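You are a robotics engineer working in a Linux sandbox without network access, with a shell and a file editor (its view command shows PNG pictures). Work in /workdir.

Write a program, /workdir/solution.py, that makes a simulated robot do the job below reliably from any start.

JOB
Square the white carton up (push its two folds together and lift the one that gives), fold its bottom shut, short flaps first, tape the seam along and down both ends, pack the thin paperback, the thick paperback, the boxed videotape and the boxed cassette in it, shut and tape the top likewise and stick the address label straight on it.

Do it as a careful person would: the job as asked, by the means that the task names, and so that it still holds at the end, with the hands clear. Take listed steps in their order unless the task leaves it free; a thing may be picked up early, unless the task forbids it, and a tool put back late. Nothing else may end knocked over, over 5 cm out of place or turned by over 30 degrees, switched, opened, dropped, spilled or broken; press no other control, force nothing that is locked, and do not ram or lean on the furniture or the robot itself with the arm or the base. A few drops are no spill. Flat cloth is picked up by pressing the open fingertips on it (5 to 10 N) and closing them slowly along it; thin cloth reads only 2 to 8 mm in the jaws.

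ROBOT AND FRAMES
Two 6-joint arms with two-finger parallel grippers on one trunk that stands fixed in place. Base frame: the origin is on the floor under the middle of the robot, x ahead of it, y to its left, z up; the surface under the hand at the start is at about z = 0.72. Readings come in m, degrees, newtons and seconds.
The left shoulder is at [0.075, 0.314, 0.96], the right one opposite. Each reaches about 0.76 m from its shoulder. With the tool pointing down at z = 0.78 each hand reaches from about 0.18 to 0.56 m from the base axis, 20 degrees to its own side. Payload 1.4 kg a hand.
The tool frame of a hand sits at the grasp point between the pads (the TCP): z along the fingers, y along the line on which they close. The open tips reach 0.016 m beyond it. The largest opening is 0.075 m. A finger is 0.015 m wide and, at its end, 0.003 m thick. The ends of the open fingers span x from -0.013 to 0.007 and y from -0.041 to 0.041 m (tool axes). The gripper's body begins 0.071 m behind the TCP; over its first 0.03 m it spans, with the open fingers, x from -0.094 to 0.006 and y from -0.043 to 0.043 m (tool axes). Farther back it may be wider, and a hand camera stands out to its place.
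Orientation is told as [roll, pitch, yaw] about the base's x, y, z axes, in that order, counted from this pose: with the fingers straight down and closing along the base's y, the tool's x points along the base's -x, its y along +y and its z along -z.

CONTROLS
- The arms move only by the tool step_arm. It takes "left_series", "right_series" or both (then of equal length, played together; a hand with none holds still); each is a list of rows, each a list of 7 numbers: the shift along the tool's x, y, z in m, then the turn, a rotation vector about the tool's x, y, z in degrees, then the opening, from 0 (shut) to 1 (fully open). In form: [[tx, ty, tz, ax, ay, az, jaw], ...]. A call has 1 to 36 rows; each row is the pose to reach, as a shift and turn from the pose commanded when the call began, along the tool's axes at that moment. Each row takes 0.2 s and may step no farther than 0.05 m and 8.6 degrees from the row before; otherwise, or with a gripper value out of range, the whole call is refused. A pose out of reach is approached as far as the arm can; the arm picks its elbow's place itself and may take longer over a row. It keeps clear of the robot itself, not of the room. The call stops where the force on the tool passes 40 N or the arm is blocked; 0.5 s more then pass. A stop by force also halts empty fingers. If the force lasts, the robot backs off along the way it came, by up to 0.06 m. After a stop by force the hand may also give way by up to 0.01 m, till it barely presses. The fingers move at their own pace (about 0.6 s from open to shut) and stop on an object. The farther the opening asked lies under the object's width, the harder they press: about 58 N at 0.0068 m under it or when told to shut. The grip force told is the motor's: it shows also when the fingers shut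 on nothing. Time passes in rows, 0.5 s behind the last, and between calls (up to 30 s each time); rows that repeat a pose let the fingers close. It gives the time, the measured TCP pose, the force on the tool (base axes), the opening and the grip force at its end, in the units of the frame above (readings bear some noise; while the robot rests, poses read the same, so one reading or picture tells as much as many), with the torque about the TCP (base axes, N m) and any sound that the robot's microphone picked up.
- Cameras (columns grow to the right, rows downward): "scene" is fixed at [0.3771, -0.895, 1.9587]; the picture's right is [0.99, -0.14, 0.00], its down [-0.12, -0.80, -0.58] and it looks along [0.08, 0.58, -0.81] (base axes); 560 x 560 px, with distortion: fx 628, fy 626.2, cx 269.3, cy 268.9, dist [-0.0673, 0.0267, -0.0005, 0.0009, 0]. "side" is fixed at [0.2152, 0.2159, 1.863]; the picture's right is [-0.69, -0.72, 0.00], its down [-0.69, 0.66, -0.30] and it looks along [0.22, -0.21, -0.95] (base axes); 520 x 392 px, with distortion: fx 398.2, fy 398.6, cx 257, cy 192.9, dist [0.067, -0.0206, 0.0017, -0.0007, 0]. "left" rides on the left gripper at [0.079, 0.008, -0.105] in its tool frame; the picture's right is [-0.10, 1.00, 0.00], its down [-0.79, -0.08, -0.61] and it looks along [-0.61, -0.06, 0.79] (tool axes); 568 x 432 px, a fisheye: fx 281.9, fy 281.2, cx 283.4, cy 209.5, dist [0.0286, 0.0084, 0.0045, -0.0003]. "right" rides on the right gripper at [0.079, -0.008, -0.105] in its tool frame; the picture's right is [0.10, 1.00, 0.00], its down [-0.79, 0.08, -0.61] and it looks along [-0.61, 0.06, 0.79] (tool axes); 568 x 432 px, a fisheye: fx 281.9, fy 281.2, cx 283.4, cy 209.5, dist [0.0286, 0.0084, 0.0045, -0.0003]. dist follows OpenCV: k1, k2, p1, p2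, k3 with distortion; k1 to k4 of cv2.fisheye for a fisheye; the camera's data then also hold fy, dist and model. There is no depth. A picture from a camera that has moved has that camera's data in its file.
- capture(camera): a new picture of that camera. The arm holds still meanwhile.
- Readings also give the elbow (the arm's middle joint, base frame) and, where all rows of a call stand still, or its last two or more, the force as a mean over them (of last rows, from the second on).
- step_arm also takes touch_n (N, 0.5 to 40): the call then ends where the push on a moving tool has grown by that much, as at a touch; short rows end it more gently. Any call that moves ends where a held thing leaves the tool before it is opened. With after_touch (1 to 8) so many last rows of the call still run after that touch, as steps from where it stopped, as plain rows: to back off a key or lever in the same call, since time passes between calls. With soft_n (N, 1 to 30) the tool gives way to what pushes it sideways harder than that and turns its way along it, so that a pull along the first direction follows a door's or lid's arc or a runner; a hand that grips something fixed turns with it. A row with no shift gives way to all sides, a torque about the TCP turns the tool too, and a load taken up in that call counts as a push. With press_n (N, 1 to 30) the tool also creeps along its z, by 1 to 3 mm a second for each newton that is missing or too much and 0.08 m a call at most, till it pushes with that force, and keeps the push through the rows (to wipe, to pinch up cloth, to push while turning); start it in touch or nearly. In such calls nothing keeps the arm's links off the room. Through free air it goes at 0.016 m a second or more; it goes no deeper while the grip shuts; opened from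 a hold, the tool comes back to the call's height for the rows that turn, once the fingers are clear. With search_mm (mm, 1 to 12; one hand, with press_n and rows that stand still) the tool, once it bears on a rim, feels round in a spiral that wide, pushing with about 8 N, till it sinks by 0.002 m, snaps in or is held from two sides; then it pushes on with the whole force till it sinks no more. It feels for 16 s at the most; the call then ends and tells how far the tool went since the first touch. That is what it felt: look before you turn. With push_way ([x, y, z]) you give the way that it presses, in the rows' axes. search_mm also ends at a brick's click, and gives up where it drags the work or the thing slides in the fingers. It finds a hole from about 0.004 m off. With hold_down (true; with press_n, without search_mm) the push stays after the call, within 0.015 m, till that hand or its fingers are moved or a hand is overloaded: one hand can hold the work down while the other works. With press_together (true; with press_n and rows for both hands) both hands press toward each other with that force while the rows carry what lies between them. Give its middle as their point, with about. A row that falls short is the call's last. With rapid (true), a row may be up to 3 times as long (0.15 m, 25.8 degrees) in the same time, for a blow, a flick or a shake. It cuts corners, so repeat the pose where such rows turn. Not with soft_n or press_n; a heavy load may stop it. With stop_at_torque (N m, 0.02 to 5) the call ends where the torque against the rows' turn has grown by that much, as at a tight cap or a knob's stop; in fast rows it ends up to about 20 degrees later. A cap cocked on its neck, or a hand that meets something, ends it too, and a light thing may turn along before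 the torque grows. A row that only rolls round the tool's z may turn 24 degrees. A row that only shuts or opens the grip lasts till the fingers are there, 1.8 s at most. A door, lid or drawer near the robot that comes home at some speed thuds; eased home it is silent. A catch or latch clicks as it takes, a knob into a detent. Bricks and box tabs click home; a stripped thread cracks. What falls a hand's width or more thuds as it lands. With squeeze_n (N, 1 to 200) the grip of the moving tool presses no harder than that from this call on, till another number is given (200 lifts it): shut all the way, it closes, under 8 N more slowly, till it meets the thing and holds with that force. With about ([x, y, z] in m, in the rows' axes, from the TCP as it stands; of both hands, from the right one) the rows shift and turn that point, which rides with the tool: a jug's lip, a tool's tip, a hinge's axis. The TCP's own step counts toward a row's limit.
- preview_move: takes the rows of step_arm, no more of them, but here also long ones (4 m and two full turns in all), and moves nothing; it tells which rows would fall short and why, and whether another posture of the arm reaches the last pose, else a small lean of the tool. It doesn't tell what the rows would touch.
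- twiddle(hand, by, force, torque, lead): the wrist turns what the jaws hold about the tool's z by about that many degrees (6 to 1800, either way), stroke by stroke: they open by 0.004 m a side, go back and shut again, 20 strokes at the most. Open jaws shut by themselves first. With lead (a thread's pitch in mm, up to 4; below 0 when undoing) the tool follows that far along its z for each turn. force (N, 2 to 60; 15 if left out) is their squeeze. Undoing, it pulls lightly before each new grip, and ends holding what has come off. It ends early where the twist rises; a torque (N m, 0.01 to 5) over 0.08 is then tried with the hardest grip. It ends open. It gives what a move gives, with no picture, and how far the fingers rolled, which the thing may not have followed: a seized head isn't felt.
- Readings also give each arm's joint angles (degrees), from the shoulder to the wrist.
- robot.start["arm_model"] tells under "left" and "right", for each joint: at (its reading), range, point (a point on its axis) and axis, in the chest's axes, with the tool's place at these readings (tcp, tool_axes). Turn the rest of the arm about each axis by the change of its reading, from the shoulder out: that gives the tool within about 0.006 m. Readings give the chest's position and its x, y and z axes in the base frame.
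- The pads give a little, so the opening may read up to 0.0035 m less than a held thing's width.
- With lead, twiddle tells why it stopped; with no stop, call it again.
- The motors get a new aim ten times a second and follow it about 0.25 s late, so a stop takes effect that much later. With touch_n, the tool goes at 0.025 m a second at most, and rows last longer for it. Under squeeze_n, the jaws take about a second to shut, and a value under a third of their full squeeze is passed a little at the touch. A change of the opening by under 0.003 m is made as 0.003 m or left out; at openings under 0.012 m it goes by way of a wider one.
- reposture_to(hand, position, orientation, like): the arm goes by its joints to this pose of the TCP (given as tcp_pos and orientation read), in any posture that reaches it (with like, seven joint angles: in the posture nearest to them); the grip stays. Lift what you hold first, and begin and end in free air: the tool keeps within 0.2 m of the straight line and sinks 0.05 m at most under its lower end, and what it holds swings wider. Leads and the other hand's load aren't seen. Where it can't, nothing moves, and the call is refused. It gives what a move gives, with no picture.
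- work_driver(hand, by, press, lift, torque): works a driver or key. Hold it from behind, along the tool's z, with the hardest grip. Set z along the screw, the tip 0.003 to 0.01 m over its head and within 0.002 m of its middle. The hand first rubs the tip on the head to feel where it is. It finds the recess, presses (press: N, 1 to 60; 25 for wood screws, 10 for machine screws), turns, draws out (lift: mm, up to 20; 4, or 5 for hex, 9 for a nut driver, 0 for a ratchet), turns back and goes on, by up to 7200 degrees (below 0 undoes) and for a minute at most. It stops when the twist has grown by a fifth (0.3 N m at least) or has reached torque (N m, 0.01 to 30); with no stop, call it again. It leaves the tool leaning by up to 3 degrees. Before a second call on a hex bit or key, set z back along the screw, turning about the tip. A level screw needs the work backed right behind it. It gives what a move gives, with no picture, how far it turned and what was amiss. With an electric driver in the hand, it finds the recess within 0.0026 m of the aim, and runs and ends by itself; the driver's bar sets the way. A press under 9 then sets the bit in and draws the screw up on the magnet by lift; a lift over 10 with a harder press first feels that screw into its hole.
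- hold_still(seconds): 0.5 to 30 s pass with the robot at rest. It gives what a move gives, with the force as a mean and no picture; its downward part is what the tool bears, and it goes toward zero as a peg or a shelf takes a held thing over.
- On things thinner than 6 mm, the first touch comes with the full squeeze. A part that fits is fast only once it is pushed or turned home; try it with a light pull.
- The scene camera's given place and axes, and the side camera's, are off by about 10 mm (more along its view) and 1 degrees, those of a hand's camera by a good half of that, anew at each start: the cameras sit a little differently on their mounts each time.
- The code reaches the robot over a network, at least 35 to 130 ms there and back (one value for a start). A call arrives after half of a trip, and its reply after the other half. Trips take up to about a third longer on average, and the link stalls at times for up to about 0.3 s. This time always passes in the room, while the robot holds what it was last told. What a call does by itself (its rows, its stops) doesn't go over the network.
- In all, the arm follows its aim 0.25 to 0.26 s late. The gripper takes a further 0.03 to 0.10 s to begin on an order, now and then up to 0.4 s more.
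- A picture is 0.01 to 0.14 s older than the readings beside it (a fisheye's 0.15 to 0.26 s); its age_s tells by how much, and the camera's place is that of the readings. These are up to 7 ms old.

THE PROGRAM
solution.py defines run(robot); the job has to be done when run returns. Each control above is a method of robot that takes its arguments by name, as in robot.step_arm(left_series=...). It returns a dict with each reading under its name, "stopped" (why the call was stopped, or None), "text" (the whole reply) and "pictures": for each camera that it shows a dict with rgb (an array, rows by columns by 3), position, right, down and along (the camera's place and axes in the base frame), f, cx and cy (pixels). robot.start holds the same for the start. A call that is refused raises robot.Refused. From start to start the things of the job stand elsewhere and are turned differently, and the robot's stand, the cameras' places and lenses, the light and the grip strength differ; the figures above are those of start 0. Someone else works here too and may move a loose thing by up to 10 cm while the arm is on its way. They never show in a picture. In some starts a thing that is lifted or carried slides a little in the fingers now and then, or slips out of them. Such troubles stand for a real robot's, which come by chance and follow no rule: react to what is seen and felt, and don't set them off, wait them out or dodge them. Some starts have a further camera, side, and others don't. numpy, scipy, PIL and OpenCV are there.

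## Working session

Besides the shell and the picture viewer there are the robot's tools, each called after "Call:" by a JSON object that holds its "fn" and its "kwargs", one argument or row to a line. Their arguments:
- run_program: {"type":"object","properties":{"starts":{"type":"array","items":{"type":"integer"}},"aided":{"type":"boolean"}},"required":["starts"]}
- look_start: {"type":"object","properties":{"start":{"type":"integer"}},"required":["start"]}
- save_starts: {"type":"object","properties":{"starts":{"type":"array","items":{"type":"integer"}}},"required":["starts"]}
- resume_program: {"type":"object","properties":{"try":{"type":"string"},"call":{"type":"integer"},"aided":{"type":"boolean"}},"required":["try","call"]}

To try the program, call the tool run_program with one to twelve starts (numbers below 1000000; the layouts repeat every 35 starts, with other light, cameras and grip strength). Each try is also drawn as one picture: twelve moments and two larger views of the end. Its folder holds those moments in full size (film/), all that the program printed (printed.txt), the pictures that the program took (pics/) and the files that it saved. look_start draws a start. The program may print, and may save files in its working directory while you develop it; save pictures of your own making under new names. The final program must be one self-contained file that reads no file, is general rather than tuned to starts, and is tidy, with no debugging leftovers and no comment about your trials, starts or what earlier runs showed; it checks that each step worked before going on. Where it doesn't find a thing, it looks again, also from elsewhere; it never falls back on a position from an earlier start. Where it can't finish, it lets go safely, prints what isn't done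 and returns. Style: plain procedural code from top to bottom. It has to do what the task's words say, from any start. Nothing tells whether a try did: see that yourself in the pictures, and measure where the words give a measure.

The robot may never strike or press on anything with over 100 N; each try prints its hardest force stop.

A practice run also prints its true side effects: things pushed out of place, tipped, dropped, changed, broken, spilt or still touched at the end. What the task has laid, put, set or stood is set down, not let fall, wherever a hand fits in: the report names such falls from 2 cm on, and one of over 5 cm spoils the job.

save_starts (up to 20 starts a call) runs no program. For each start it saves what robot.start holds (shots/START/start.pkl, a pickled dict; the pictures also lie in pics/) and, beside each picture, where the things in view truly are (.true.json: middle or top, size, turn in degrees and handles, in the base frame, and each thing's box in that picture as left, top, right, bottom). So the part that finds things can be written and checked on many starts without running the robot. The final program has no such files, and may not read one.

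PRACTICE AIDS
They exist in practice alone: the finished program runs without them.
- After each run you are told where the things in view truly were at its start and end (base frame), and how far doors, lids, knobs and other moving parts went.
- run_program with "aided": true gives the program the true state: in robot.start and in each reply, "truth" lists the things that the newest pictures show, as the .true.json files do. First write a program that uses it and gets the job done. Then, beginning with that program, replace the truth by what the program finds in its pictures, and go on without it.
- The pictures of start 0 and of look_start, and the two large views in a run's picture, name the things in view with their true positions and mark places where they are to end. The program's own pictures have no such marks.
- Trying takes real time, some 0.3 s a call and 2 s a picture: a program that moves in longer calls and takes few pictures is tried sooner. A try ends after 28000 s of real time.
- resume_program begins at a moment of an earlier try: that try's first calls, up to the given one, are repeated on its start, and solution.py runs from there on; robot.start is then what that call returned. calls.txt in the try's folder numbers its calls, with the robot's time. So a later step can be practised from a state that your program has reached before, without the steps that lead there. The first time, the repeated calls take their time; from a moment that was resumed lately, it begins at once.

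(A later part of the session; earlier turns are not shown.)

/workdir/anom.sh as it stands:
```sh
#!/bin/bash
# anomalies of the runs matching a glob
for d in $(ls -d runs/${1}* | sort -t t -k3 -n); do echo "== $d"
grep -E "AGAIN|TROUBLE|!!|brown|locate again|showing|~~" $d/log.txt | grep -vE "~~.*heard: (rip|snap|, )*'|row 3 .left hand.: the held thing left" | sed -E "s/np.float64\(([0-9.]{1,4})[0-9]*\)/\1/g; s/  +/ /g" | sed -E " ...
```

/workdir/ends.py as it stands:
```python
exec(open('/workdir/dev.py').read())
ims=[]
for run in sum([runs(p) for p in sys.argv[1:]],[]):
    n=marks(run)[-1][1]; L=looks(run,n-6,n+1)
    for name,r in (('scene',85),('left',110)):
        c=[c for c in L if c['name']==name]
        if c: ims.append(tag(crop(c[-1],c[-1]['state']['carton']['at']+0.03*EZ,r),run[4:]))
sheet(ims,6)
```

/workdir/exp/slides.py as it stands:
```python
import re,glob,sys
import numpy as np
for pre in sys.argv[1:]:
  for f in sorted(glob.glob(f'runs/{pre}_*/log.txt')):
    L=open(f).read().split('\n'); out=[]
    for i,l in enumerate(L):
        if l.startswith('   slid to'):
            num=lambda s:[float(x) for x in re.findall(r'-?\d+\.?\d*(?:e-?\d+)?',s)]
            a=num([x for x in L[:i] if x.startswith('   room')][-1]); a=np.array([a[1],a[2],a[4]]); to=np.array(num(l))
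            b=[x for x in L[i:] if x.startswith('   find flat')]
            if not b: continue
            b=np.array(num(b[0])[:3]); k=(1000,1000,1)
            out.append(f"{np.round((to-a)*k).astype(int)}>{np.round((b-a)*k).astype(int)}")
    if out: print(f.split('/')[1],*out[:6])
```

Call:
{"fn": "run_program", "kwargs": {
  "starts": [212,214,183,235,239,206,209,180,181,182,207,208],
  "aided": true
}}

```text
start 212: the program ran to its end; ended at 1171 s after 802 calls; force stops 0; side effects: none; picture: runs/136_start212/film.png
truly, at the start (base frame, m): white carton middle [0.394, 0.095, 0.722], turned -90.0 degrees; thin paperback middle [0.353, 0.474, 0.782], turned -88.0 degrees; white carton inside top [0.337, 0.095, 0.798], turned -90.0 degrees; thick paperback middle [0.356, 0.418, 0.783], turned -88.0 degrees; boxed videotape middle [0.358, 0.359, 0.78], turned -88.0 degrees; boxed cassette middle [0.361, 0.306, 0.763], turned -88.0 degrees; address label middle [0.345, -0.398, 0.803], turned -90.0 degrees; white carton back bottom flap middle [0.293, -0.055, 0.731], turned to 0.0 degrees (shut 90.0, open 0.0); white carton front bottom flap middle [0.293, 0.095, 0.722], turned to 0.0 degrees (shut 90.0, open 0.0); white carton left bottom flap middle [0.297, 0.13, 0.728], turned to 0.0 degrees (shut 90.0, open 0.0); white carton back wall middle [0.394, -0.055, 0.731], turned to 178.0 degrees (shut 90.0, open 0.0); white carton left wall middle [0.394, 0.13, 0.728], turned to 2.0 degrees (shut 90.0, open 0.0); white carton back top flap middle [0.496, -0.055, 0.731], turned to 0.0 degrees (shut 90.0, open 0.0); order rack middle [0.357, 0.39, 0.735], turned -88.0 degrees; white carton front top flap middle [0.496, 0.095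, 0.722], turned to 0.0 degrees (shut 90.0, open 0.0); white carton left top flap middle [0.492, 0.13, 0.728], turned to 0.0 degrees (shut 90.0, open 0.0)
truly, at the end (base frame, m): white carton middle [0.501, -0.031, 0.785], turned -96.0 degrees; address label middle [0.4, -0.022, 0.85], turned -5.0 degrees; white carton right top flap middle [0.418, -0.097, 0.844], turned to 89.8 degrees (shut 90.0, open 0.0); white carton left top flap middle [0.432, 0.05, 0.844], turned to 89.8 degrees (shut 90.0, open 0.0); white carton back top flap middle [0.386, -0.02, 0.848], turned to 90.1 degrees (shut 90.0, open 0.0); white carton right wall middle [0.414, -0.135, 0.785], turned to 89.9 degrees (shut 90.0, open 0.0); white carton left wall middle [0.435, 0.088, 0.785], turned to 89.9 degrees (shut 90.0, open 0.0); white carton front top flap middle [0.463, -0.027, 0.848], turned to 90.1 degrees (shut 90.0, open 0.0); blue tape gun middle [0.408, -0.257, 0.757], turned 1.0 degrees; white carton back wall middle [0.348, -0.016, 0.785], turned to 90.1 degrees (shut 90.0, open 0.0); label feeder middle [0.371, -0.398, 0.765], turned -90.0 degrees; taping board middle [0.41, -0.33, 0.724], turned -90.0 degrees; order rack middle [0.357, 0.39, 0.735], turned -88.0 degrees
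truly, parts that move: white carton back bottom flap turns from 90 (shut) to 0 (open) degrees: 0 at the start, -13.2 to 90.3 on the way, 90 at the end; white carton front bottom flap turns from 90 (shut) to 0 (open) degrees: 0 at the start, -6.6 to 90.3 on the way, 90 at the end; white carton left bottom flap turns from 90 (shut) to 0 (open) degrees: 0 at the start, 0 to 106.5 on the way, 89.7 at the end; white carton back wall turns from 90 (shut) to 0 (open) degrees: 178 at the start, 45 to 178 on the way, 90.1 at the end; white carton left wall turns from 90 (shut) to 0 (open) degrees: 2 at the start, 2 to 135 on the way, 89.9 at the end; white carton back top flap turns from 90 (shut) to 0 (open) degrees: 0 at the start, -1.5 to 90.3 on the way, 90.1 at the end; white carton front top flap turns from 90 (shut) to 0 (open) degrees: 0 at the start, -10.7 to 90.3 on the way, 90.1 at the end; white carton left top flap turns from 90 (shut) to 0 (open) degrees: 0 at the start, 0 to 94.1 on the way, 89.8 at the end
The carton is packed, taped and labelled.

start 214: the program ran to its end; ended at 1120 s after 800 calls; force stops 0; side effects: none; picture: runs/136_start214/film.png
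truly, at the start (base frame, m): white carton middle [0.453, 0.102, 0.722], turned -101.0 degrees; thin paperback middle [0.474, 0.432, 0.782], turned -22.0 degrees; white carton inside top [0.397, 0.113, 0.798], turned -101.0 degrees; thick paperback middle [0.526, 0.411, 0.783], turned -22.0 degrees; boxed videotape middle [0.581, 0.388, 0.78], turned -22.0 degrees; boxed cassette middle [0.63, 0.368, 0.763], turned -22.0 degrees; address label middle [0.398, -0.471, 0.803], turned -92.0 degrees; white carton back bottom flap middle [0.324, -0.025, 0.731], turned to 0.0 degrees (shut 90.0, open 0.0); white carton back wall middle [0.423, -0.045, 0.731], turned to 178.0 degrees (shut 90.0, open 0.0); white carton front bottom flap middle [0.353, 0.122, 0.722], turned to 0.0 degrees (shut 90.0, open 0.0); white carton left bottom flap middle [0.364, 0.155, 0.728], turned to 0.0 degrees (shut 90.0, open 0.0); order rack middle [0.552, 0.4, 0.735], turned -22.0 degrees; white carton left wall middle [0.46, 0.136, 0.728], turned to 2.0 degrees (shut 90.0, open 0.0); white carton back top flap middle [0.523, -0.065, 0.731], turned to 0.0 degrees (shut 90.0, open 0.0); white carton right top flap middle [0.512, -0.099, 0.724], turned to -0.0 degrees (shut 90.0, open 0.0); white carton front top flap middle [0.552, 0.082, 0.722], turned to 0.0 degrees (shut 90.0, open 0.0)
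truly, at the end (base frame, m): white carton middle [0.491, -0.055, 0.785], turned -91.0 degrees; address label middle [0.399, -0.049, 0.85], turned -1.0 degrees; white carton right top flap middle [0.414, -0.128, 0.844], turned to 89.8 degrees (shut 90.0, open 0.0); white carton back top flap middle [0.376, -0.054, 0.848], turned to 90.1 degrees (shut 90.0, open 0.0); white carton right wall middle [0.413, -0.166, 0.785], turned to 89.9 degrees (shut 90.0, open 0.0); white carton front top flap middle [0.453, -0.055, 0.848], turned to 90.1 degrees (shut 90.0, open 0.0); white carton back wall middle [0.338, -0.053, 0.785], turned to 90.1 degrees (shut 90.0, open 0.0); white carton left top flap middle [0.415, 0.019, 0.844], turned to 89.8 degrees (shut 90.0, open 0.0); white carton left wall middle [0.416, 0.057, 0.785], turned to 89.9 degrees (shut 90.0, open 0.0); blue tape gun middle [0.463, -0.331, 0.757], turned 0.0 degrees; label feeder middle [0.424, -0.472, 0.765], turned -92.0 degrees; taping board middle [0.466, -0.405, 0.724], turned -92.0 degrees; order rack middle [0.551, 0.4, 0.735], turned -22.0 degrees
truly, parts that move: white carton back bottom flap turns from 90 (shut) to 0 (open) degrees: 0 at the start, -18.6 to 90.3 on the way, 90 at the end; white carton back wall turns from 90 (shut) to 0 (open) degrees: 178 at the start, 45 to 178 on the way, 90.1 at the end; white carton front bottom flap turns from 90 (shut) to 0 (open) degrees: 0 at the start, -3.9 to 90.3 on the way, 90.1 at the end; white carton left bottom flap turns from 90 (shut) to 0 (open) degrees: 0 at the start, -2.8 to 104 on the way, 89.7 at the end; white carton left wall turns from 90 (shut) to 0 (open) degrees: 2 at the start, 2 to 135 on the way, 89.9 at the end; white carton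 back top flap turns from 90 (shut) to 0 (open) degrees: 0 at the start, -1.7 to 90.3 on the way, 90.1 at the end; white carton right top flap turns from 90 (shut) to 0 (open) degrees: -0 at the start, -3.9 to 94.1 on the way, 89.8 at the end; white carton front top flap turns from 90 (shut) to 0 (open) degrees: 0 at the start, -15.1 to 90.3 on the way, 90.1 at the end
The carton is packed, taped and labelled.

start 183: the program ran to its end; ended at 1239 s after 861 calls; force stops 0; side effects: none; picture: runs/136_start183/film.png
truly, at the start (base frame, m): white carton middle [0.406, 0.115, 0.722], turned -94.0 degrees; thin paperback middle [0.517, 0.347, 0.782], turned 143.0 degrees; white carton inside top [0.349, 0.119, 0.798], turned -94.0 degrees; thick paperback middle [0.472, 0.38, 0.783], turned 143.0 degrees; boxed videotape middle [0.424, 0.416, 0.78], turned 143.0 degrees; boxed cassette middle [0.382, 0.448, 0.763], turned 143.0 degrees; address label middle [0.394, -0.394, 0.803], turned -92.0 degrees; label feeder middle [0.42, -0.395, 0.765], turned -92.0 degrees; taping board middle [0.462, -0.329, 0.724], turned -92.0 degrees; blue tape gun middle [0.463, -0.255, 0.757], turned 0.0 degrees; white carton right bottom flap middle [0.297, -0.063, 0.724], turned to -0.0 degrees (shut 90.0, open 0.0); white carton right wall middle [0.394, -0.07, 0.724], turned to 2.0 degrees (shut 90.0, open 0.0); order rack middle [0.45, 0.397, 0.735], turned 143.0 degrees; white carton back bottom flap middle [0.295, -0.028, 0.731], turned to 0.0 degrees (shut 90.0, open 0.0); white carton back wall middle [0.397, -0.035, 0.731], turned to 178.0 degrees (shut 90.0, open 0.0); white carton right top flap middle [0.491, -0.076, 0.724], turned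 to -0.0 degrees (shut 90.0, open 0.0)
truly, at the end (base frame, m): white carton middle [0.499, -0.026, 0.785], turned -93.0 degrees; address label middle [0.404, -0.021, 0.85], turned -4.0 degrees; white carton right top flap middle [0.419, -0.096, 0.844], turned to 89.8 degrees (shut 90.0, open 0.0); white carton left top flap middle [0.426, 0.052, 0.844], turned to 89.8 degrees (shut 90.0, open 0.0); white carton back top flap middle [0.384, -0.02, 0.848], turned to 90.1 degrees (shut 90.0, open 0.0); white carton right wall middle [0.417, -0.134, 0.785], turned to 89.9 degrees (shut 90.0, open 0.0); white carton left wall middle [0.428, 0.09, 0.785], turned to 89.9 degrees (shut 90.0, open 0.0); white carton front top flap middle [0.461, -0.024, 0.848], turned to 90.1 degrees (shut 90.0, open 0.0); white carton back wall middle [0.346, -0.018, 0.785], turned to 90.1 degrees (shut 90.0, open 0.0); blue tape gun middle [0.459, -0.256, 0.757], turned 0.0 degrees; label feeder middle [0.42, -0.395, 0.765], turned -92.0 degrees; taping board middle [0.462, -0.329, 0.724], turned -92.0 degrees; order rack middle [0.45, 0.397, 0.735], turned 143.0 degrees
truly, parts that move: white carton right bottom flap turns from 90 (shut) to 0 (open) degrees: -0 at the start, -0 to 113.1 on the way, 89.7 at the end; white carton right wall turns from 90 (shut) to 0 (open) degrees: 2 at the start, 2 to 135 on the way, 89.9 at the end; white carton back bottom flap turns from 90 (shut) to 0 (open) degrees: 0 at the start, -10.4 to 90.3 on the way, 90 at the end; white carton back wall turns from 90 (shut) to 0 (open) degrees: 178 at the start, 45 to 178 on the way, 90.1 at the end; white carton right top flap turns from 90 (shut) to 0 (open) degrees: -0 at the start, -1.9 to 94.1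 on the way, 89.8 at the end; white carton front bottom flap turns from 90 (shut) to 0 (open) degrees: 0 at the start, -2.2 to 90.3 on the way, 90 at the end; white carton left bottom flap turns from 90 (shut) to 0 (open) degrees: 0 at the start, 0 to 105.8 on the way, 89.7 at the end; white carton left wall turns from 90 (shut) to 0 (open) degrees: 2 at the start, 2 to 135 on the way, 89.9 at the end
The carton is packed, taped and labelled.

start 235: the program ran to its end; ended at 1138 s after 800 calls; force stops 0; side effects: none; picture: runs/136_start235/film.png
truly, at the start (base frame, m): white carton middle [0.39, -0.027, 0.722], turned -93.0 degrees; thin paperback middle [0.416, 0.339, 0.782], turned -60.0 degrees; white carton inside top [0.333, -0.024, 0.798], turned -93.0 degrees; thick paperback middle [0.445, 0.291, 0.783], turned -60.0 degrees; boxed videotape middle [0.475, 0.239, 0.78], turned -60.0 degrees; boxed cassette middle [0.501, 0.193, 0.763], turned -60.0 degrees; address label middle [0.354, -0.523, 0.803], turned -84.0 degrees; white carton front bottom flap middle [0.289, -0.022, 0.722], turned to 0.0 degrees (shut 90.0, open 0.0); white carton back bottom flap middle [0.281, -0.172, 0.731], turned to 0.0 degrees (shut 90.0, open 0.0); white carton left bottom flap middle [0.294, 0.013, 0.728], turned to 0.0 degrees (shut 90.0, open 0.0); white carton back wall middle [0.383, -0.177, 0.731], turned to 178.0 degrees (shut 90.0, open 0.0); white carton left wall middle [0.392, 0.008, 0.728], turned to 2.0 degrees (shut 90.0, open 0.0); white carton front top flap middle [0.491, -0.032, 0.722], turned to 0.0 degrees (shut 90.0, open 0.0); white carton left top flap middle [0.489, 0.003, 0.728], turned to 0.0 degrees (shut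 90.0, open 0.0); white carton back top flap middle [0.484, -0.182, 0.731], turned to 0.0 degrees (shut 90.0, open 0.0); blue tape gun middle [0.404, -0.376, 0.757], turned 8.0 degrees
truly, at the end (base frame, m): white carton middle [0.506, -0.026, 0.785], turned -94.0 degrees; address label middle [0.409, -0.022, 0.85], turned -4.0 degrees; white carton right top flap middle [0.424, -0.095, 0.844], turned to 89.9 degrees (shut 90.0, open 0.0); white carton left top flap middle [0.434, 0.052, 0.844], turned to 89.9 degrees (shut 90.0, open 0.0); white carton back top flap middle [0.39, -0.019, 0.848], turned to 90.2 degrees (shut 90.0, open 0.0); white carton right wall middle [0.421, -0.133, 0.785], turned to 89.8 degrees (shut 90.0, open 0.0); white carton left wall middle [0.436, 0.09, 0.785], turned to 89.8 degrees (shut 90.0, open 0.0); white carton front top flap middle [0.468, -0.024, 0.848], turned to 90.1 degrees (shut 90.0, open 0.0); white carton back wall middle [0.352, -0.016, 0.785], turned to 90.2 degrees (shut 90.0, open 0.0); blue tape gun middle [0.403, -0.376, 0.757], turned 7.0 degrees; order rack middle [0.459, 0.266, 0.735], turned -60.0 degrees; taping board middle [0.413, -0.45, 0.724], turned -85.0 degrees; label feeder middle [0.38, -0.522, 0.765], turned -85.0 degrees
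truly, parts that move: white carton front bottom flap turns from 90 (shut) to 0 (open) degrees: 0 at the start, -1.4 to 90.3 on the way, 90.1 at the end; white carton back bottom flap turns from 90 (shut) to 0 (open) degrees: 0 at the start, -14.8 to 90.3 on the way, 90 at the end; white carton left bottom flap turns from 90 (shut) to 0 (open) degrees: 0 at the start, 0 to 106.5 on the way, 89.7 at the end; white carton back wall turns from 90 (shut) to 0 (open) degrees: 178 at the start, 45 to 178 on the way, 90.2 at the end; white carton left wall turns from 90 (shut) to 0 (open) degrees: 2 at the start, 2 to 135 on the way, 89.8 at the end; white carton front top flap turns from 90 (shut) to 0 (open) degrees: 0 at the start, -13.2 to 90.3 on the way, 90.1 at the end; white carton left top flap turns from 90 (shut) to 0 (open) degrees: 0 at the start, -0.3 to 94.1 on the way, 89.9 at the end; white carton back top flap turns from 90 (shut) to 0 (open) degrees: 0 at the start, -1.4 to 90.3 on the way, 90.2 at the end
The carton is packed, taped and labelled.

start 239: the program ran to its end; ended at 1297 s after 844 calls; force stops 0; side effects: none; picture: runs/136_start239/film.png
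truly, at the start (base frame, m): white carton middle [0.435, 0.138, 0.722], turned -62.0 degrees; thin paperback middle [0.309, 0.381, 0.782], turned 11.0 degrees; white carton inside top [0.385, 0.112, 0.798], turned -62.0 degrees; thick paperback middle [0.364, 0.392, 0.783], turned 11.0 degrees; boxed videotape middle [0.422, 0.403, 0.78], turned 11.0 degrees; boxed cassette middle [0.474, 0.413, 0.763], turned 11.0 degrees; address label middle [0.391, -0.41, 0.803], turned -90.0 degrees; label feeder middle [0.417, -0.41, 0.765], turned -90.0 degrees; taping board middle [0.456, -0.342, 0.724], turned -90.0 degrees; blue tape gun middle [0.455, -0.268, 0.757], turned 2.0 degrees; order rack middle [0.391, 0.397, 0.735], turned 11.0 degrees; white carton right bottom flap middle [0.435, -0.071, 0.724], turned to -0.0 degrees (shut 90.0, open 0.0); white carton back bottom flap middle [0.416, -0.042, 0.731], turned to 0.0 degrees (shut 90.0, open 0.0)
truly, at the end (base frame, m): white carton middle [0.48, -0.016, 0.785], turned -82.0 degrees; address label middle [0.388, -0.033, 0.85], turned 8.0 degrees; white carton right top flap middle [0.414, -0.1, 0.844], turned to 89.8 degrees (shut 90.0, open 0.0); white carton left top flap middle [0.394, 0.046, 0.844], turned to 89.8 degrees (shut 90.0, open 0.0); white carton back top flap middle [0.366, -0.033, 0.848], turned to 90.1 degrees (shut 90.0, open 0.0); white carton right wall middle [0.419, -0.138, 0.785], turned to 89.8 degrees (shut 90.0, open 0.0); white carton left wall middle [0.388, 0.084, 0.785], turned to 89.8 degrees (shut 90.0, open 0.0); white carton back wall middle [0.328, -0.038, 0.785], turned to 90.2 degrees (shut 90.0, open 0.0); white carton front top flap middle [0.442, -0.022, 0.848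], turned to 90.1 degrees (shut 90.0, open 0.0); blue tape gun middle [0.451, -0.27, 0.757], turned 0.0 degrees; label feeder middle [0.417, -0.41, 0.765], turned -90.0 degrees; taping board middle [0.456, -0.342, 0.724], turned -90.0 degrees; order rack middle [0.391, 0.397, 0.735], turned 11.0 degrees
truly, parts that move: white carton right bottom flap turns from 90 (shut) to 0 (open) degrees: -0 at the start, -1.8 to 115.6 on the way, 89.7 at the end; white carton back bottom flap turns from 90 (shut) to 0 (open) degrees: 0 at the start, -27.4 to 90.3 on the way, 90 at the end; white carton left bottom flap turns from 90 (shut) to 0 (open) degrees: 0 at the start, 0 to 104.8 on the way, 89.7 at the end; white carton front bottom flap turns from 90 (shut) to 0 (open) degrees: 0 at the start, -2.3 to 90.3 on the way, 90 at the end; white carton left wall turns from 90 (shut) to 0 (open) degrees: 2 at the start, 2 to 135 on the way, 89.8 at the end; white carton back wall turns from 90 (shut) to 0 (open) degrees: 178 at the start, 45 to 178 on the way, 90.2 at the end; white carton left top flap turns from 90 (shut) to 0 (open) degrees: 0 at the start, 0 to 94.1 on the way, 89.8 at the end; white carton right wall turns from 90 (shut) to 0 (open) degrees: 2 at the start, 2 to 135 on the way, 89.8 at the end
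The carton is packed, taped and labelled.

start 206: the program ran to its end; ended at 1221 s after 812 calls; force stops 0; side effects: none; picture: runs/136_start206/film.png
truly, at the start (base frame, m): white carton middle [0.485, 0.079, 0.722], turned -65.0 degrees; thin paperback middle [0.416, 0.325, 0.782], turned 17.0 degrees; white carton inside top [0.433, 0.055, 0.798], turned -65.0 degrees; thick paperback middle [0.469, 0.341, 0.783], turned 17.0 degrees; boxed videotape middle [0.526, 0.358, 0.78], turned 17.0 degrees; boxed cassette middle [0.577, 0.374, 0.763], turned 17.0 degrees; address label middle [0.434, -0.424, 0.803], turned -80.0 degrees; white carton front bottom flap middle [0.393, 0.037, 0.722], turned to 0.0 degrees (shut 90.0, open 0.0); white carton left bottom flap middle [0.382, 0.07, 0.728], turned to 0.0 degrees (shut 90.0, open 0.0); white carton back bottom flap middle [0.456, -0.1, 0.731], turned to 0.0 degrees (shut 90.0, open 0.0); white carton left wall middle [0.471, 0.111, 0.728], turned to 2.0 degrees (shut 90.0, open 0.0); white carton back wall middle [0.548, -0.057, 0.731], turned to 178.0 degrees (shut 90.0, open 0.0); blue tape gun middle [0.471, -0.273, 0.757], turned 12.0 degrees; order rack middle [0.496, 0.349, 0.735], turned 17.0 degrees; white carton left top flap middle [0.559, 0.152, 0.728], turned to 0.0 degrees (shut 90.0, open 0.0); white carton front top flap middle [0.577, 0.122, 0.722], turned to 0.0 degrees (shut 90.0, open 0.0)
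truly, at the end (base frame, m): white carton middle [0.489, -0.024, 0.785], turned -94.0 degrees; address label middle [0.393, -0.02, 0.85], turned -5.0 degrees; white carton right top flap middle [0.407, -0.092, 0.844], turned to 89.8 degrees (shut 90.0, open 0.0); white carton left top flap middle [0.418, 0.055, 0.844], turned to 89.8 degrees (shut 90.0, open 0.0); white carton back top flap middle [0.374, -0.016, 0.848], turned to 90.1 degrees (shut 90.0, open 0.0); white carton right wall middle [0.404, -0.13, 0.785], turned to 89.8 degrees (shut 90.0, open 0.0); white carton left wall middle [0.421, 0.093, 0.785], turned to 89.8 degrees (shut 90.0, open 0.0); white carton front top flap middle [0.451, -0.021, 0.848], turned to 90.1 degrees (shut 90.0, open 0.0); white carton back wall middle [0.336, -0.013, 0.785], turned to 90.2 degrees (shut 90.0, open 0.0); blue tape gun middle [0.466, -0.274, 0.757], turned 12.0 degrees; label feeder middle [0.459, -0.42, 0.765], turned -80.0 degrees; taping board middle [0.486, -0.346, 0.724], turned -80.0 degrees; order rack middle [0.496, 0.349, 0.735], turned 17.0 degrees
truly, parts that move: white carton front bottom flap turns from 90 (shut) to 0 (open) degrees: 0 at the start, -1.4 to 90.3 on the way, 90 at the end; white carton left bottom flap turns from 90 (shut) to 0 (open) degrees: 0 at the start, 0 to 104.8 on the way, 89.7 at the end; white carton back bottom flap turns from 90 (shut) to 0 (open) degrees: 0 at the start, -21.7 to 90.3 on the way, 90 at the end; white carton left wall turns from 90 (shut) to 0 (open) degrees: 2 at the start, 2 to 135.1 on the way, 89.8 at the end; white carton back wall turns from 90 (shut) to 0 (open) degrees: 178 at the start, 45 to 178 on the way, 90.2 at the end; white carton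 left top flap turns from 90 (shut) to 0 (open) degrees: 0 at the start, 0 to 94 on the way, 89.8 at the end; white carton front top flap turns from 90 (shut) to 0 (open) degrees: 0 at the start, -11.1 to 90.3 on the way, 90.1 at the end; white carton right bottom flap turns from 90 (shut) to 0 (open) degrees: -0 at the start, -0 to 117.4 on the way, 89.7 at the end
The carton is packed, taped and labelled.

start 209: the program ran to its end; ended at 1118 s after 794 calls; force stops 0; side effects: none; picture: runs/136_start209/film.png
truly, at the start (base frame, m): white carton middle [0.422, 0.023, 0.722], turned -3.0 degrees; thin paperback middle [0.488, 0.314, 0.782], turned -170.0 degrees; white carton inside top [0.419, -0.034, 0.798], turned -3.0 degrees; thick paperback middle [0.433, 0.304, 0.783], turned -170.0 degrees; boxed videotape middle [0.375, 0.294, 0.78], turned -170.0 degrees; boxed cassette middle [0.323, 0.284, 0.763], turned -170.0 degrees; address label middle [0.402, -0.511, 0.803], turned -87.0 degrees; white carton left bottom flap middle [0.382, -0.072, 0.728], turned to 0.0 degrees (shut 90.0, open 0.0); white carton left wall middle [0.387, 0.025, 0.728], turned to 2.0 degrees (shut 90.0, open 0.0); white carton front bottom flap middle [0.417, -0.078, 0.722], turned to 0.0 degrees (shut 90.0, open 0.0); order rack middle [0.406, 0.299, 0.735], turned -170.0 degrees; white carton left top flap middle [0.391, 0.122, 0.728], turned to 0.0 degrees (shut 90.0, open 0.0); white carton front top flap middle [0.426, 0.125, 0.722], turned to 0.0 degrees (shut 90.0, open 0.0); white carton back bottom flap middle [0.567, -0.085, 0.731], turned to 0.0 degrees (shut 90.0, open 0.0); white carton back wall middle [0.571, 0.016, 0.731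], turned to 178.0 degrees (shut 90.0, open 0.0); white carton right bottom flap middle [0.602, -0.083, 0.724], turned to -0.0 degrees (shut 90.0, open 0.0)
truly, at the end (base frame, m): white carton middle [0.499, -0.031, 0.785], turned -94.0 degrees; address label middle [0.397, -0.023, 0.85], turned -4.0 degrees; white carton right top flap middle [0.417, -0.1, 0.844], turned to 89.8 degrees (shut 90.0, open 0.0); white carton left top flap middle [0.427, 0.047, 0.844], turned to 89.8 degrees (shut 90.0, open 0.0); white carton back top flap middle [0.384, -0.024, 0.848], turned to 90.1 degrees (shut 90.0, open 0.0); white carton right wall middle [0.415, -0.138, 0.785], turned to 89.9 degrees (shut 90.0, open 0.0); white carton left wall middle [0.43, 0.085, 0.785], turned to 89.9 degrees (shut 90.0, open 0.0); white carton front top flap middle [0.461, -0.029, 0.848], turned to 90.1 degrees (shut 90.0, open 0.0); white carton back wall middle [0.346, -0.021, 0.785], turned to 90.1 degrees (shut 90.0, open 0.0); order rack middle [0.406, 0.299, 0.735], turned -170.0 degrees; blue tape gun middle [0.458, -0.367, 0.757], turned 5.0 degrees; taping board middle [0.464, -0.44, 0.724], turned -87.0 degrees; label feeder middle [0.428, -0.51, 0.765], turned -87.0 degrees
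truly, parts that move: white carton left bottom flap turns from 90 (shut) to 0 (open) degrees: 0 at the start, 0 to 107.9 on the way, 89.7 at the end; white carton left wall turns from 90 (shut) to 0 (open) degrees: 2 at the start, 2 to 135.1 on the way, 89.9 at the end; white carton front bottom flap turns from 90 (shut) to 0 (open) degrees: 0 at the start, 0 to 90.3 on the way, 90.1 at the end; white carton left top flap turns from 90 (shut) to 0 (open) degrees: 0 at the start, 0 to 94.1 on the way, 89.8 at the end; white carton front top flap turns from 90 (shut) to 0 (open) degrees: 0 at the start, -10.1 to 90.3 on the way, 90.1 at the end; white carton back bottom flap turns from 90 (shut) to 0 (open) degrees: 0 at the start, -21.2 to 90.3 on the way, 90 at the end; white carton back wall turns from 90 (shut) to 0 (open) degrees: 178 at the start, 45 to 178 on the way, 90.1 at the end; white carton right bottom flap turns from 90 (shut) to 0 (open) degrees: -0 at the start, -0.8 to 126.5 on the way, 89.7 at the end
The carton is packed, taped and labelled.

start 180: the program ran to its end; ended at 1317 s after 868 calls; force stops 0; side effects: none; picture: runs/136_start180/film.png
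truly, at the start (base frame, m): white carton middle [0.428, 0.072, 0.722], turned -99.0 degrees; thin paperback middle [0.488, 0.433, 0.782], turned -137.0 degrees; white carton inside top [0.372, 0.08, 0.798], turned -99.0 degrees; thick paperback middle [0.447, 0.395, 0.783], turned -137.0 degrees; boxed videotape middle [0.404, 0.354, 0.78], turned -137.0 degrees; boxed cassette middle [0.365, 0.318, 0.763], turned -137.0 degrees; address label middle [0.346, -0.41, 0.803], turned -90.0 degrees; label feeder middle [0.372, -0.41, 0.765], turned -90.0 degrees; taping board middle [0.41, -0.342, 0.724], turned -90.0 degrees; blue tape gun middle [0.408, -0.267, 0.757], turned 2.0 degrees; order rack middle [0.427, 0.376, 0.735], turned -137.0 degrees; white carton right bottom flap middle [0.304, -0.097, 0.724], turned to -0.0 degrees (shut 90.0, open 0.0); white carton right wall middle [0.401, -0.111, 0.724], turned to 2.0 degrees (shut 90.0, open 0.0); white carton back bottom flap middle [0.306, -0.061, 0.731], turned to 0.0 degrees (shut 90.0, open 0.0); white carton back wall middle [0.406, -0.076, 0.731], turned to 178.0 degrees (shut 90.0, open 0.0); white carton back top flap middle [0.506, -0.092, 0.731], turned to 0.0 degrees (shut 90.0, open 0.0)
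truly, at the end (base frame, m): white carton middle [0.49, -0.029, 0.785], turned -91.0 degrees; address label middle [0.39, -0.025, 0.85], turned -1.0 degrees; white carton right top flap middle [0.412, -0.101, 0.844], turned to 89.9 degrees (shut 90.0, open 0.0); white carton back top flap middle [0.375, -0.026, 0.848], turned to 90.2 degrees (shut 90.0, open 0.0); white carton left top flap middle [0.415, 0.047, 0.844], turned to 89.9 degrees (shut 90.0, open 0.0); white carton right wall middle [0.411, -0.139, 0.785], turned to 89.9 degrees (shut 90.0, open 0.0); white carton left wall middle [0.416, 0.085, 0.785], turned to 89.9 degrees (shut 90.0, open 0.0); white carton front top flap middle [0.452, -0.028, 0.848], turned to 90.1 degrees (shut 90.0, open 0.0); white carton back wall middle [0.337, -0.025, 0.785], turned to 90.1 degrees (shut 90.0, open 0.0); blue tape gun middle [0.407, -0.269, 0.757], turned 1.0 degrees; label feeder middle [0.372, -0.41, 0.765], turned -90.0 degrees; taping board middle [0.41, -0.342, 0.724], turned -90.0 degrees; order rack middle [0.425, 0.374, 0.735], turned -137.0 degrees
truly, parts that move: white carton right bottom flap turns from 90 (shut) to 0 (open) degrees: -0 at the start, -0 to 115.2 on the way, 89.7 at the end; white carton right wall turns from 90 (shut) to 0 (open) degrees: 2 at the start, 2 to 135 on the way, 89.9 at the end; white carton back bottom flap turns from 90 (shut) to 0 (open) degrees: 0 at the start, -17.4 to 90.3 on the way, 90 at the end; white carton back wall turns from 90 (shut) to 0 (open) degrees: 178 at the start, 45 to 178 on the way, 90.1 at the end; white carton back top flap turns from 90 (shut) to 0 (open) degrees: 0 at the start, -0.7 to 90.3 on the way, 90.2 at the end; white carton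 front bottom flap turns from 90 (shut) to 0 (open) degrees: 0 at the start, -1.9 to 90.3 on the way, 90 at the end; white carton left bottom flap turns from 90 (shut) to 0 (open) degrees: 0 at the start, -0.4 to 107.2 on the way, 89.7 at the end; white carton left wall turns from 90 (shut) to 0 (open) degrees: 2 at the start, 2 to 135 on the way, 89.9 at the end
The carton is packed, taped and labelled.

start 181: the program ran to its end; ended at 1257 s after 848 calls; force stops 0; side effects: none; picture: runs/136_start181/film.png
truly, at the start (base frame, m): white carton middle [0.381, 0.2, 0.722], turned 13.0 degrees; thin paperback middle [0.46, 0.446, 0.782], turned 126.0 degrees; white carton inside top [0.393, 0.145, 0.798], turned 13.0 degrees; thick paperback middle [0.427, 0.491, 0.783], turned 126.0 degrees; boxed videotape middle [0.392, 0.539, 0.78], turned 126.0 degrees; boxed cassette middle [0.36, 0.582, 0.763], turned 126.0 degrees; address label middle [0.381, -0.376, 0.803], turned -79.0 degrees; label feeder middle [0.407, -0.371, 0.765], turned -79.0 degrees; blue tape gun middle [0.415, -0.224, 0.757], turned 13.0 degrees; taping board middle [0.431, -0.296, 0.724], turned -79.0 degrees; white carton left top flap middle [0.326, 0.288, 0.728], turned to 0.0 degrees (shut 90.0, open 0.0); white carton front top flap middle [0.359, 0.299, 0.722], turned to 0.0 degrees (shut 90.0, open 0.0); order rack middle [0.411, 0.513, 0.735], turned 126.0 degrees; white carton back top flap middle [0.505, 0.332, 0.731], turned to 0.0 degrees (shut 90.0, open 0.0); white carton left wall middle [0.347, 0.193, 0.728], turned to 2.0 degrees (shut 90.0, open 0.0); white carton back wall middle [0.527, 0.233, 0.731], turned to 178.0 degrees (shut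 90.0, open 0.0)
truly, at the end (base frame, m): address label middle [0.392, -0.002, 0.85], turned -3.0 degrees; white carton right top flap middle [0.409, -0.077, 0.844], turned to 89.9 degrees (shut 90.0, open 0.0); white carton left top flap middle [0.415, 0.07, 0.844], turned to 89.9 degrees (shut 90.0, open 0.0); white carton right wall middle [0.408, -0.115, 0.785], turned to 89.9 degrees (shut 90.0, open 0.0); white carton back top flap middle [0.374, -0.002, 0.848], turned to 90.2 degrees (shut 90.0, open 0.0); white carton left wall middle [0.417, 0.108, 0.785], turned to 89.9 degrees (shut 90.0, open 0.0); blue tape gun middle [0.415, -0.227, 0.757], turned 13.0 degrees; white carton front top flap middle [0.451, -0.005, 0.848], turned to 90.1 degrees (shut 90.0, open 0.0); white carton back wall middle [0.336, 0.0, 0.785], turned to 90.1 degrees (shut 90.0, open 0.0); label feeder middle [0.407, -0.371, 0.765], turned -79.0 degrees; taping board middle [0.431, -0.296, 0.724], turned -79.0 degrees; order rack middle [0.411, 0.513, 0.735], turned 126.0 degrees
truly, parts that move: white carton left top flap turns from 90 (shut) to 0 (open) degrees: 0 at the start, 0 to 94 on the way, 89.9 at the end; white carton front top flap turns from 90 (shut) to 0 (open) degrees: 0 at the start, -8.8 to 90.3 on the way, 90.1 at the end; white carton back top flap turns from 90 (shut) to 0 (open) degrees: 0 at the start, -0.5 to 90.3 on the way, 90.2 at the end; white carton left wall turns from 90 (shut) to 0 (open) degrees: 2 at the start, 2 to 135 on the way, 89.9 at the end; white carton back wall turns from 90 (shut) to 0 (open) degrees: 178 at the start, 45 to 178 on the way, 90.1 at the end; white carton left bottom flap turns from 90 (shut) to 0 (open) degrees: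 0 at the start, 0 to 104.8 on the way, 89.7 at the end; white carton front bottom flap turns from 90 (shut) to 0 (open) degrees: 0 at the start, -1.4 to 90.3 on the way, 90 at the end; white carton back bottom flap turns from 90 (shut) to 0 (open) degrees: 0 at the start, -11.7 to 90.3 on the way, 90 at the end
The carton is packed, taped and labelled.

start 182: the program ran to its end; ended at 1205 s after 840 calls; force stops 0; side effects: none; picture: runs/136_start182/film.png
truly, at the start (base frame, m): white carton middle [0.507, 0.041, 0.722], turned -103.0 degrees; thin paperback middle [0.629, 0.469, 0.782], turned -113.0 degrees; white carton inside top [0.452, 0.053, 0.798], turned -103.0 degrees; thick paperback middle [0.607, 0.417, 0.783], turned -113.0 degrees; boxed videotape middle [0.584, 0.362, 0.78], turned -113.0 degrees; boxed cassette middle [0.563, 0.314, 0.763], turned -113.0 degrees; address label middle [0.457, -0.455, 0.803], turned -86.0 degrees; label feeder middle [0.483, -0.453, 0.765], turned -86.0 degrees; taping board middle [0.518, -0.383, 0.724], turned -86.0 degrees; blue tape gun middle [0.512, -0.309, 0.757], turned 6.0 degrees; white carton right bottom flap middle [0.371, -0.118, 0.724], turned to -0.0 degrees (shut 90.0, open 0.0); white carton right wall middle [0.466, -0.14, 0.724], turned to 2.0 degrees (shut 90.0, open 0.0); white carton back bottom flap middle [0.375, -0.083, 0.731], turned to 0.0 degrees (shut 90.0, open 0.0); white carton back wall middle [0.474, -0.105, 0.731], turned to 178.0 degrees (shut 90.0, open 0.0)
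truly, at the end (base frame, m): address label middle [0.427, -0.021, 0.85], turned -3.0 degrees; white carton right top flap middle [0.439, -0.093, 0.844], turned to 89.8 degrees (shut 90.0, open 0.0); white carton back top flap middle [0.404, -0.018, 0.848], turned to 90.2 degrees (shut 90.0, open 0.0); white carton left top flap middle [0.446, 0.054, 0.844], turned to 89.8 degrees (shut 90.0, open 0.0); white carton right wall middle [0.437, -0.131, 0.785], turned to 89.8 degrees (shut 90.0, open 0.0); white carton left wall middle [0.448, 0.092, 0.785], turned to 89.8 degrees (shut 90.0, open 0.0); white carton back wall middle [0.366, -0.016, 0.785], turned to 90.2 degrees (shut 90.0, open 0.0); white carton front top flap middle [0.481, -0.021, 0.848], turned to 90.1 degrees (shut 90.0, open 0.0); blue tape gun middle [0.51, -0.311, 0.757], turned 5.0 degrees; label feeder middle [0.483, -0.453, 0.765], turned -86.0 degrees; taping board middle [0.518, -0.383, 0.724], turned -86.0 degrees; order rack middle [0.59, 0.384, 0.735], turned -113.0 degrees
truly, parts that move: white carton right bottom flap turns from 90 (shut) to 0 (open) degrees: -0 at the start, -0 to 121.3 on the way, 89.7 at the end; white carton right wall turns from 90 (shut) to 0 (open) degrees: 2 at the start, 2 to 135.1 on the way, 89.8 at the end; white carton back bottom flap turns from 90 (shut) to 0 (open) degrees: 0 at the start, -15.6 to 90.3 on the way, 90 at the end; white carton back wall turns from 90 (shut) to 0 (open) degrees: 178 at the start, 45 to 178 on the way, 90.2 at the end; white carton back top flap turns from 90 (shut) to 0 (open) degrees: 0 at the start, -0.5 to 90.3 on the way, 90.2 at the end; white carton front bottom flap turns from 90 (shut) to 0 (open) degrees: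 0 at the start, -2.3 to 90.3 on the way, 90.1 at the end; white carton left bottom flap turns from 90 (shut) to 0 (open) degrees: 0 at the start, 0 to 107.3 on the way, 89.7 at the end; white carton left wall turns from 90 (shut) to 0 (open) degrees: 2 at the start, 2 to 135.1 on the way, 89.8 at the end
The carton is packed, taped and labelled.

start 207: the program ran to its end; ended at 1177 s after 793 calls; force stops 0; side effects: none; picture: runs/136_start207/film.png
truly, at the start (base frame, m): white carton middle [0.445, 0.045, 0.722], turned -90.0 degrees; thin paperback middle [0.392, 0.43, 0.782], turned -64.0 degrees; white carton inside top [0.387, 0.045, 0.798], turned -90.0 degrees; thick paperback middle [0.417, 0.38, 0.783], turned -64.0 degrees; boxed videotape middle [0.443, 0.327, 0.78], turned -64.0 degrees; boxed cassette middle [0.466, 0.279, 0.763], turned -64.0 degrees; address label middle [0.395, -0.448, 0.803], turned -90.0 degrees; label feeder middle [0.421, -0.448, 0.765], turned -90.0 degrees; taping board middle [0.46, -0.38, 0.724], turned -90.0 degrees; blue tape gun middle [0.458, -0.306, 0.757], turned 2.0 degrees; order rack middle [0.429, 0.355, 0.735], turned -64.0 degrees; white carton left bottom flap middle [0.347, 0.08, 0.728], turned to 0.0 degrees (shut 90.0, open 0.0); white carton front bottom flap middle [0.343, 0.045, 0.722], turned to 0.0 degrees (shut 90.0, open 0.0); white carton left wall middle [0.445, 0.08, 0.728], turned to 2.0 degrees (shut 90.0, open 0.0); white carton right bottom flap middle [0.347, -0.14, 0.724], turned to -0.0 degrees (shut 90.0, open 0.0); white carton back bottom flap middle [0.343, -0.105, 0.731], turned to 0.0 degrees (shut 90.0, open 0.0)
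truly, at the end (base frame, m): white carton middle [0.496, -0.055, 0.785], turned -93.0 degrees; address label middle [0.396, -0.054, 0.85], turned -4.0 degrees; white carton right top flap middle [0.416, -0.125, 0.844], turned to 89.9 degrees (shut 90.0, open 0.0); white carton back top flap middle [0.381, -0.05, 0.848], turned to 90.2 degrees (shut 90.0, open 0.0); white carton right wall middle [0.414, -0.163, 0.785], turned to 89.8 degrees (shut 90.0, open 0.0); white carton left top flap middle [0.423, 0.022, 0.844], turned to 89.9 degrees (shut 90.0, open 0.0); white carton front top flap middle [0.458, -0.053, 0.848], turned to 90.1 degrees (shut 90.0, open 0.0); white carton back wall middle [0.342, -0.048, 0.785], turned to 90.2 degrees (shut 90.0, open 0.0); white carton left wall middle [0.425, 0.06, 0.785], turned to 89.8 degrees (shut 90.0, open 0.0); blue tape gun middle [0.457, -0.307, 0.757], turned 1.0 degrees; order rack middle [0.429, 0.355, 0.735], turned -64.0 degrees; label feeder middle [0.421, -0.448, 0.765], turned -90.0 degrees; taping board middle [0.46, -0.38, 0.724], turned -90.0 degrees
truly, parts that move: white carton left bottom flap turns from 90 (shut) to 0 (open) degrees: 0 at the start, -2.8 to 104.5 on the way, 89.7 at the end; white carton front bottom flap turns from 90 (shut) to 0 (open) degrees: 0 at the start, -1.4 to 90.3 on the way, 90 at the end; white carton left wall turns from 90 (shut) to 0 (open) degrees: 2 at the start, 2 to 135 on the way, 89.8 at the end; white carton right bottom flap turns from 90 (shut) to 0 (open) degrees: -0 at the start, -0.3 to 120.6 on the way, 89.7 at the end; white carton back bottom flap turns from 90 (shut) to 0 (open) degrees: 0 at the start, -14.9 to 90.3 on the way, 90 at the end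; white carton right wall turns from 90 (shut) to 0 (open) degrees: 2 at the start, 2 to 135 on the way, 89.8 at the end; white carton back wall turns from 90 (shut) to 0 (open) degrees: 178 at the start, 45 to 178 on the way, 90.2 at the end; white carton right top flap turns from 90 (shut) to 0 (open) degrees: -0 at the start, -4.5 to 94.1 on the way, 89.9 at the end
The carton is packed, taped and labelled.

start 208: the program ran to its end; ended at 1192 s after 822 calls; force stops 0; side effects: none; picture: runs/136_start208/film.png
truly, at the start (base frame, m): white carton middle [0.495, 0.045, 0.722], turned -90.0 degrees; thin paperback middle [0.619, 0.301, 0.782], turned 148.0 degrees; white carton inside top [0.437, 0.045, 0.798], turned -90.0 degrees; thick paperback middle [0.572, 0.331, 0.783], turned 148.0 degrees; boxed videotape middle [0.521, 0.363, 0.78], turned 148.0 degrees; boxed cassette middle [0.477, 0.391, 0.763], turned 148.0 degrees; address label middle [0.445, -0.448, 0.803], turned -90.0 degrees; white carton back bottom flap middle [0.393, -0.105, 0.731], turned to 0.0 degrees (shut 90.0, open 0.0); white carton front bottom flap middle [0.393, 0.045, 0.722], turned to 0.0 degrees (shut 90.0, open 0.0); white carton left bottom flap middle [0.397, 0.08, 0.728], turned to 0.0 degrees (shut 90.0, open 0.0); white carton back wall middle [0.494, -0.105, 0.731], turned to 178.0 degrees (shut 90.0, open 0.0); white carton left wall middle [0.495, 0.08, 0.728], turned to 2.0 degrees (shut 90.0, open 0.0); white carton back top flap middle [0.596, -0.105, 0.731], turned to 0.0 degrees (shut 90.0, open 0.0); white carton front top flap middle [0.596, 0.045, 0.722], turned to 0.0 degrees (shut 90.0, open 0.0); blue tape gun middle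 [0.508, -0.306, 0.757], turned 2.0 degrees; white carton left top flap middle [0.592, 0.08, 0.728], turned to 0.0 degrees (shut 90.0, open 0.0)
truly, at the end (base frame, m): white carton middle [0.517, -0.014, 0.785], turned -84.0 degrees; address label middle [0.424, -0.026, 0.85], turned 6.0 degrees; white carton right top flap middle [0.448, -0.097, 0.844], turned to 89.9 degrees (shut 90.0, open 0.0); white carton left top flap middle [0.432, 0.05, 0.844], turned to 89.9 degrees (shut 90.0, open 0.0); white carton back top flap middle [0.402, -0.028, 0.848], turned to 90.2 degrees (shut 90.0, open 0.0); white carton left wall middle [0.428, 0.088, 0.785], turned to 89.4 degrees (shut 90.0, open 0.0); white carton right wall middle [0.453, -0.134, 0.785], turned to 89.4 degrees (shut 90.0, open 0.0); white carton back wall middle [0.364, -0.033, 0.785], turned to 90.6 degrees (shut 90.0, open 0.0); white carton front top flap middle [0.479, -0.018, 0.848], turned to 90.2 degrees (shut 90.0, open 0.0); blue tape gun middle [0.505, -0.309, 0.757], turned 1.0 degrees; label feeder middle [0.471, -0.448, 0.765], turned -90.0 degrees; taping board middle [0.51, -0.38, 0.724], turned -90.0 degrees; order rack middle [0.549, 0.346, 0.735], turned 147.0 degrees
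truly, parts that move: white carton back bottom flap turns from 90 (shut) to 0 (open) degrees: 0 at the start, -23.8 to 90.3 on the way, 90 at the end; white carton front bottom flap turns from 90 (shut) to 0 (open) degrees: 0 at the start, -2.8 to 90.3 on the way, 90.1 at the end; white carton left bottom flap turns from 90 (shut) to 0 (open) degrees: 0 at the start, 0 to 105.8 on the way, 89.7 at the end; white carton back wall turns from 90 (shut) to 0 (open) degrees: 178 at the start, 45 to 178 on the way, 90.6 at the end; white carton left wall turns from 90 (shut) to 0 (open) degrees: 2 at the start, 2 to 135.1 on the way, 89.4 at the end; white carton back top flap turns from 90 (shut) to 0 (open) degrees: 0 at the start, -2.7 to 90.3 on the way, 90.2 at the end; white carton front top flap turns from 90 (shut) to 0 (open) degrees: 0 at the start, -9.3 to 90.3 on the way, 90.2 at the end; white carton left top flap turns from 90 (shut) to 0 (open) degrees: 0 at the start, 0 to 94.1 on the way, 89.9 at the end
The carton is packed, taped and labelled.
```

```bash
cd /workdir && ./anom.sh 136 && grep -h "renew" runs/136_*/log.txt | head -40 && python3 exp/slides.py 136; rm -f v/a.png; python3 ends.py 136
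```

```text
== runs/136_start180
 brown [1.0, 1.0, 1.0]| AGAIN the carton is not turned over| brown [1.0, 1.0, 1.0]| showing 0.0|
== runs/136_start181
 brown [1.0, 1.0, 1.0]| brown [1.0, 1.0, 1.0]| showing 0.0|
== runs/136_start182
 brown [1.0, 1.0, 1.0]| brown [1.0, 1.0, 1.0]| showing 0.0|
== runs/136_start183
 AGAIN the long flaps are not both held down| brown [1.0, 1.0, 1.0]| brown [1.0, 1.0, 1.0]| showing 0.0|
== runs/136_start206
 brown [1.0, 1.0, 1.0]| brown [1.0, 1.0, 1.0]| showing 0.0|
== runs/136_start207
 brown [1.0, 1.0, 1.0]| brown [1.0, 1.0, 1.0]| showing 0.0|
== runs/136_start208
 brown [1.0, 1.0, 1.0]| brown [1.0, 1.0, 1.0]| showing 0.0|
== runs/136_start209
 brown [1.0, 1.0, 1.0]| brown [1.0, 1.0, 1.0]| showing 0.0|
== runs/136_start212
 brown [1.0, 1.0, 1.0]| brown [1.0, 1.0, 1.0]| showing 0.0|
== runs/136_start214
 brown [1.0, 1.0, 1.0]| brown [1.0, 1.0, 1.0]| showing 0.0|
== runs/136_start235
 brown [1.0, 1.0, 1.0]| brown [1.0, 1.0, 1.0]| showing 0.0|
== runs/136_start239
 brown [0.90, 1.0, 1.0]| brown [1.0, 1.0, 1.0]| showing 0.0|
   renew left [-0.1  0.6 -0.6  0.   0.5 -1. ]
   renew right [ 0.8 -0.2  0.7 -1.5  1.9 -0.3]
   renew left [-0.2 -0.2 -0.3  1.2  1.2 -1.5]
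   renew right [ 0.1  0.1 -0.7  1.3 -0.8 -0.9]
   renew left [-0.1 -0.2  0.2  0.8 -0.3  0.4]
   renew right [ 0.2 -0.7  0.4 -0.8  0.3  0.7]
   renew left [-1.8  2.7 -4.4  2.4 -1.  -1.4]
   renew right [-0.1 -0.6  0.4 -1.3 -0.1  1. ]
   renew left [ 0.4 -1.2  0.4  0.8  1.1  0.4]
   renew right [ 0.1 -0.3  0.1 -1.2  0.2  1. ]
   renew left [ 0.  -0.2 -0.1 -0.5  0.8  0.3]
   renew right [ 0.2 -0.2  0.6 -1.4  0.4  1. ]
   renew left [ 0.  -0.2 -0.4  1.1  1.   0.3]
   renew right [ 0.5 -1.1  0.9 -1.2  0.7  1.4]
136_start180 [-10  36 -12]>[ -2  34 -13] [-9  2  1]>[-4  2  2]
136_start181 [ 14 -71 -51]>[ 18 -85 -48] [  6 -10 -45]>[ 17 -18 -46]
136_start182 [-11  24  -6]>[-7 25 -4]
136_start183 [151  -4  12]>[158   3  11] [-3 -6  0]>[-3 -5  2] [-2 -1 -2]>[ 2 -3 -1] [-4  1  0]>[-4 -1 -1]
136_start206 [-150   -6  -24]>[-141   -8  -22] [-11   1  -2]>[-9  1 -2]
136_start207 [-22  26 -19]>[-16  21 -13] [-6  5 -5]>[ 4  3 -3]
136_start208 [-81  30   1]>[-76  28   0] [-6  2  1]>[0 1 0]
136_start209 [-60 -68 -53]>[-56 -76 -50] [-54 -12 -48]>[-53 -15 -46]
136_start212 [96 30  9]>[105  39  10]
136_start214 [ 1 -8  0]>[ 4 -8  0]
136_start235 [43 17 28]>[37 29 25] [37  0  5]>[38 -1  2] [-31 -10   2]>[-25  -8   4]
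136_start239 [-47 -51 -45]>[-46 -59 -43] [-1  8 -3]>[ 9  0 -3] [-10   8   0]>[-5 11  0]
```

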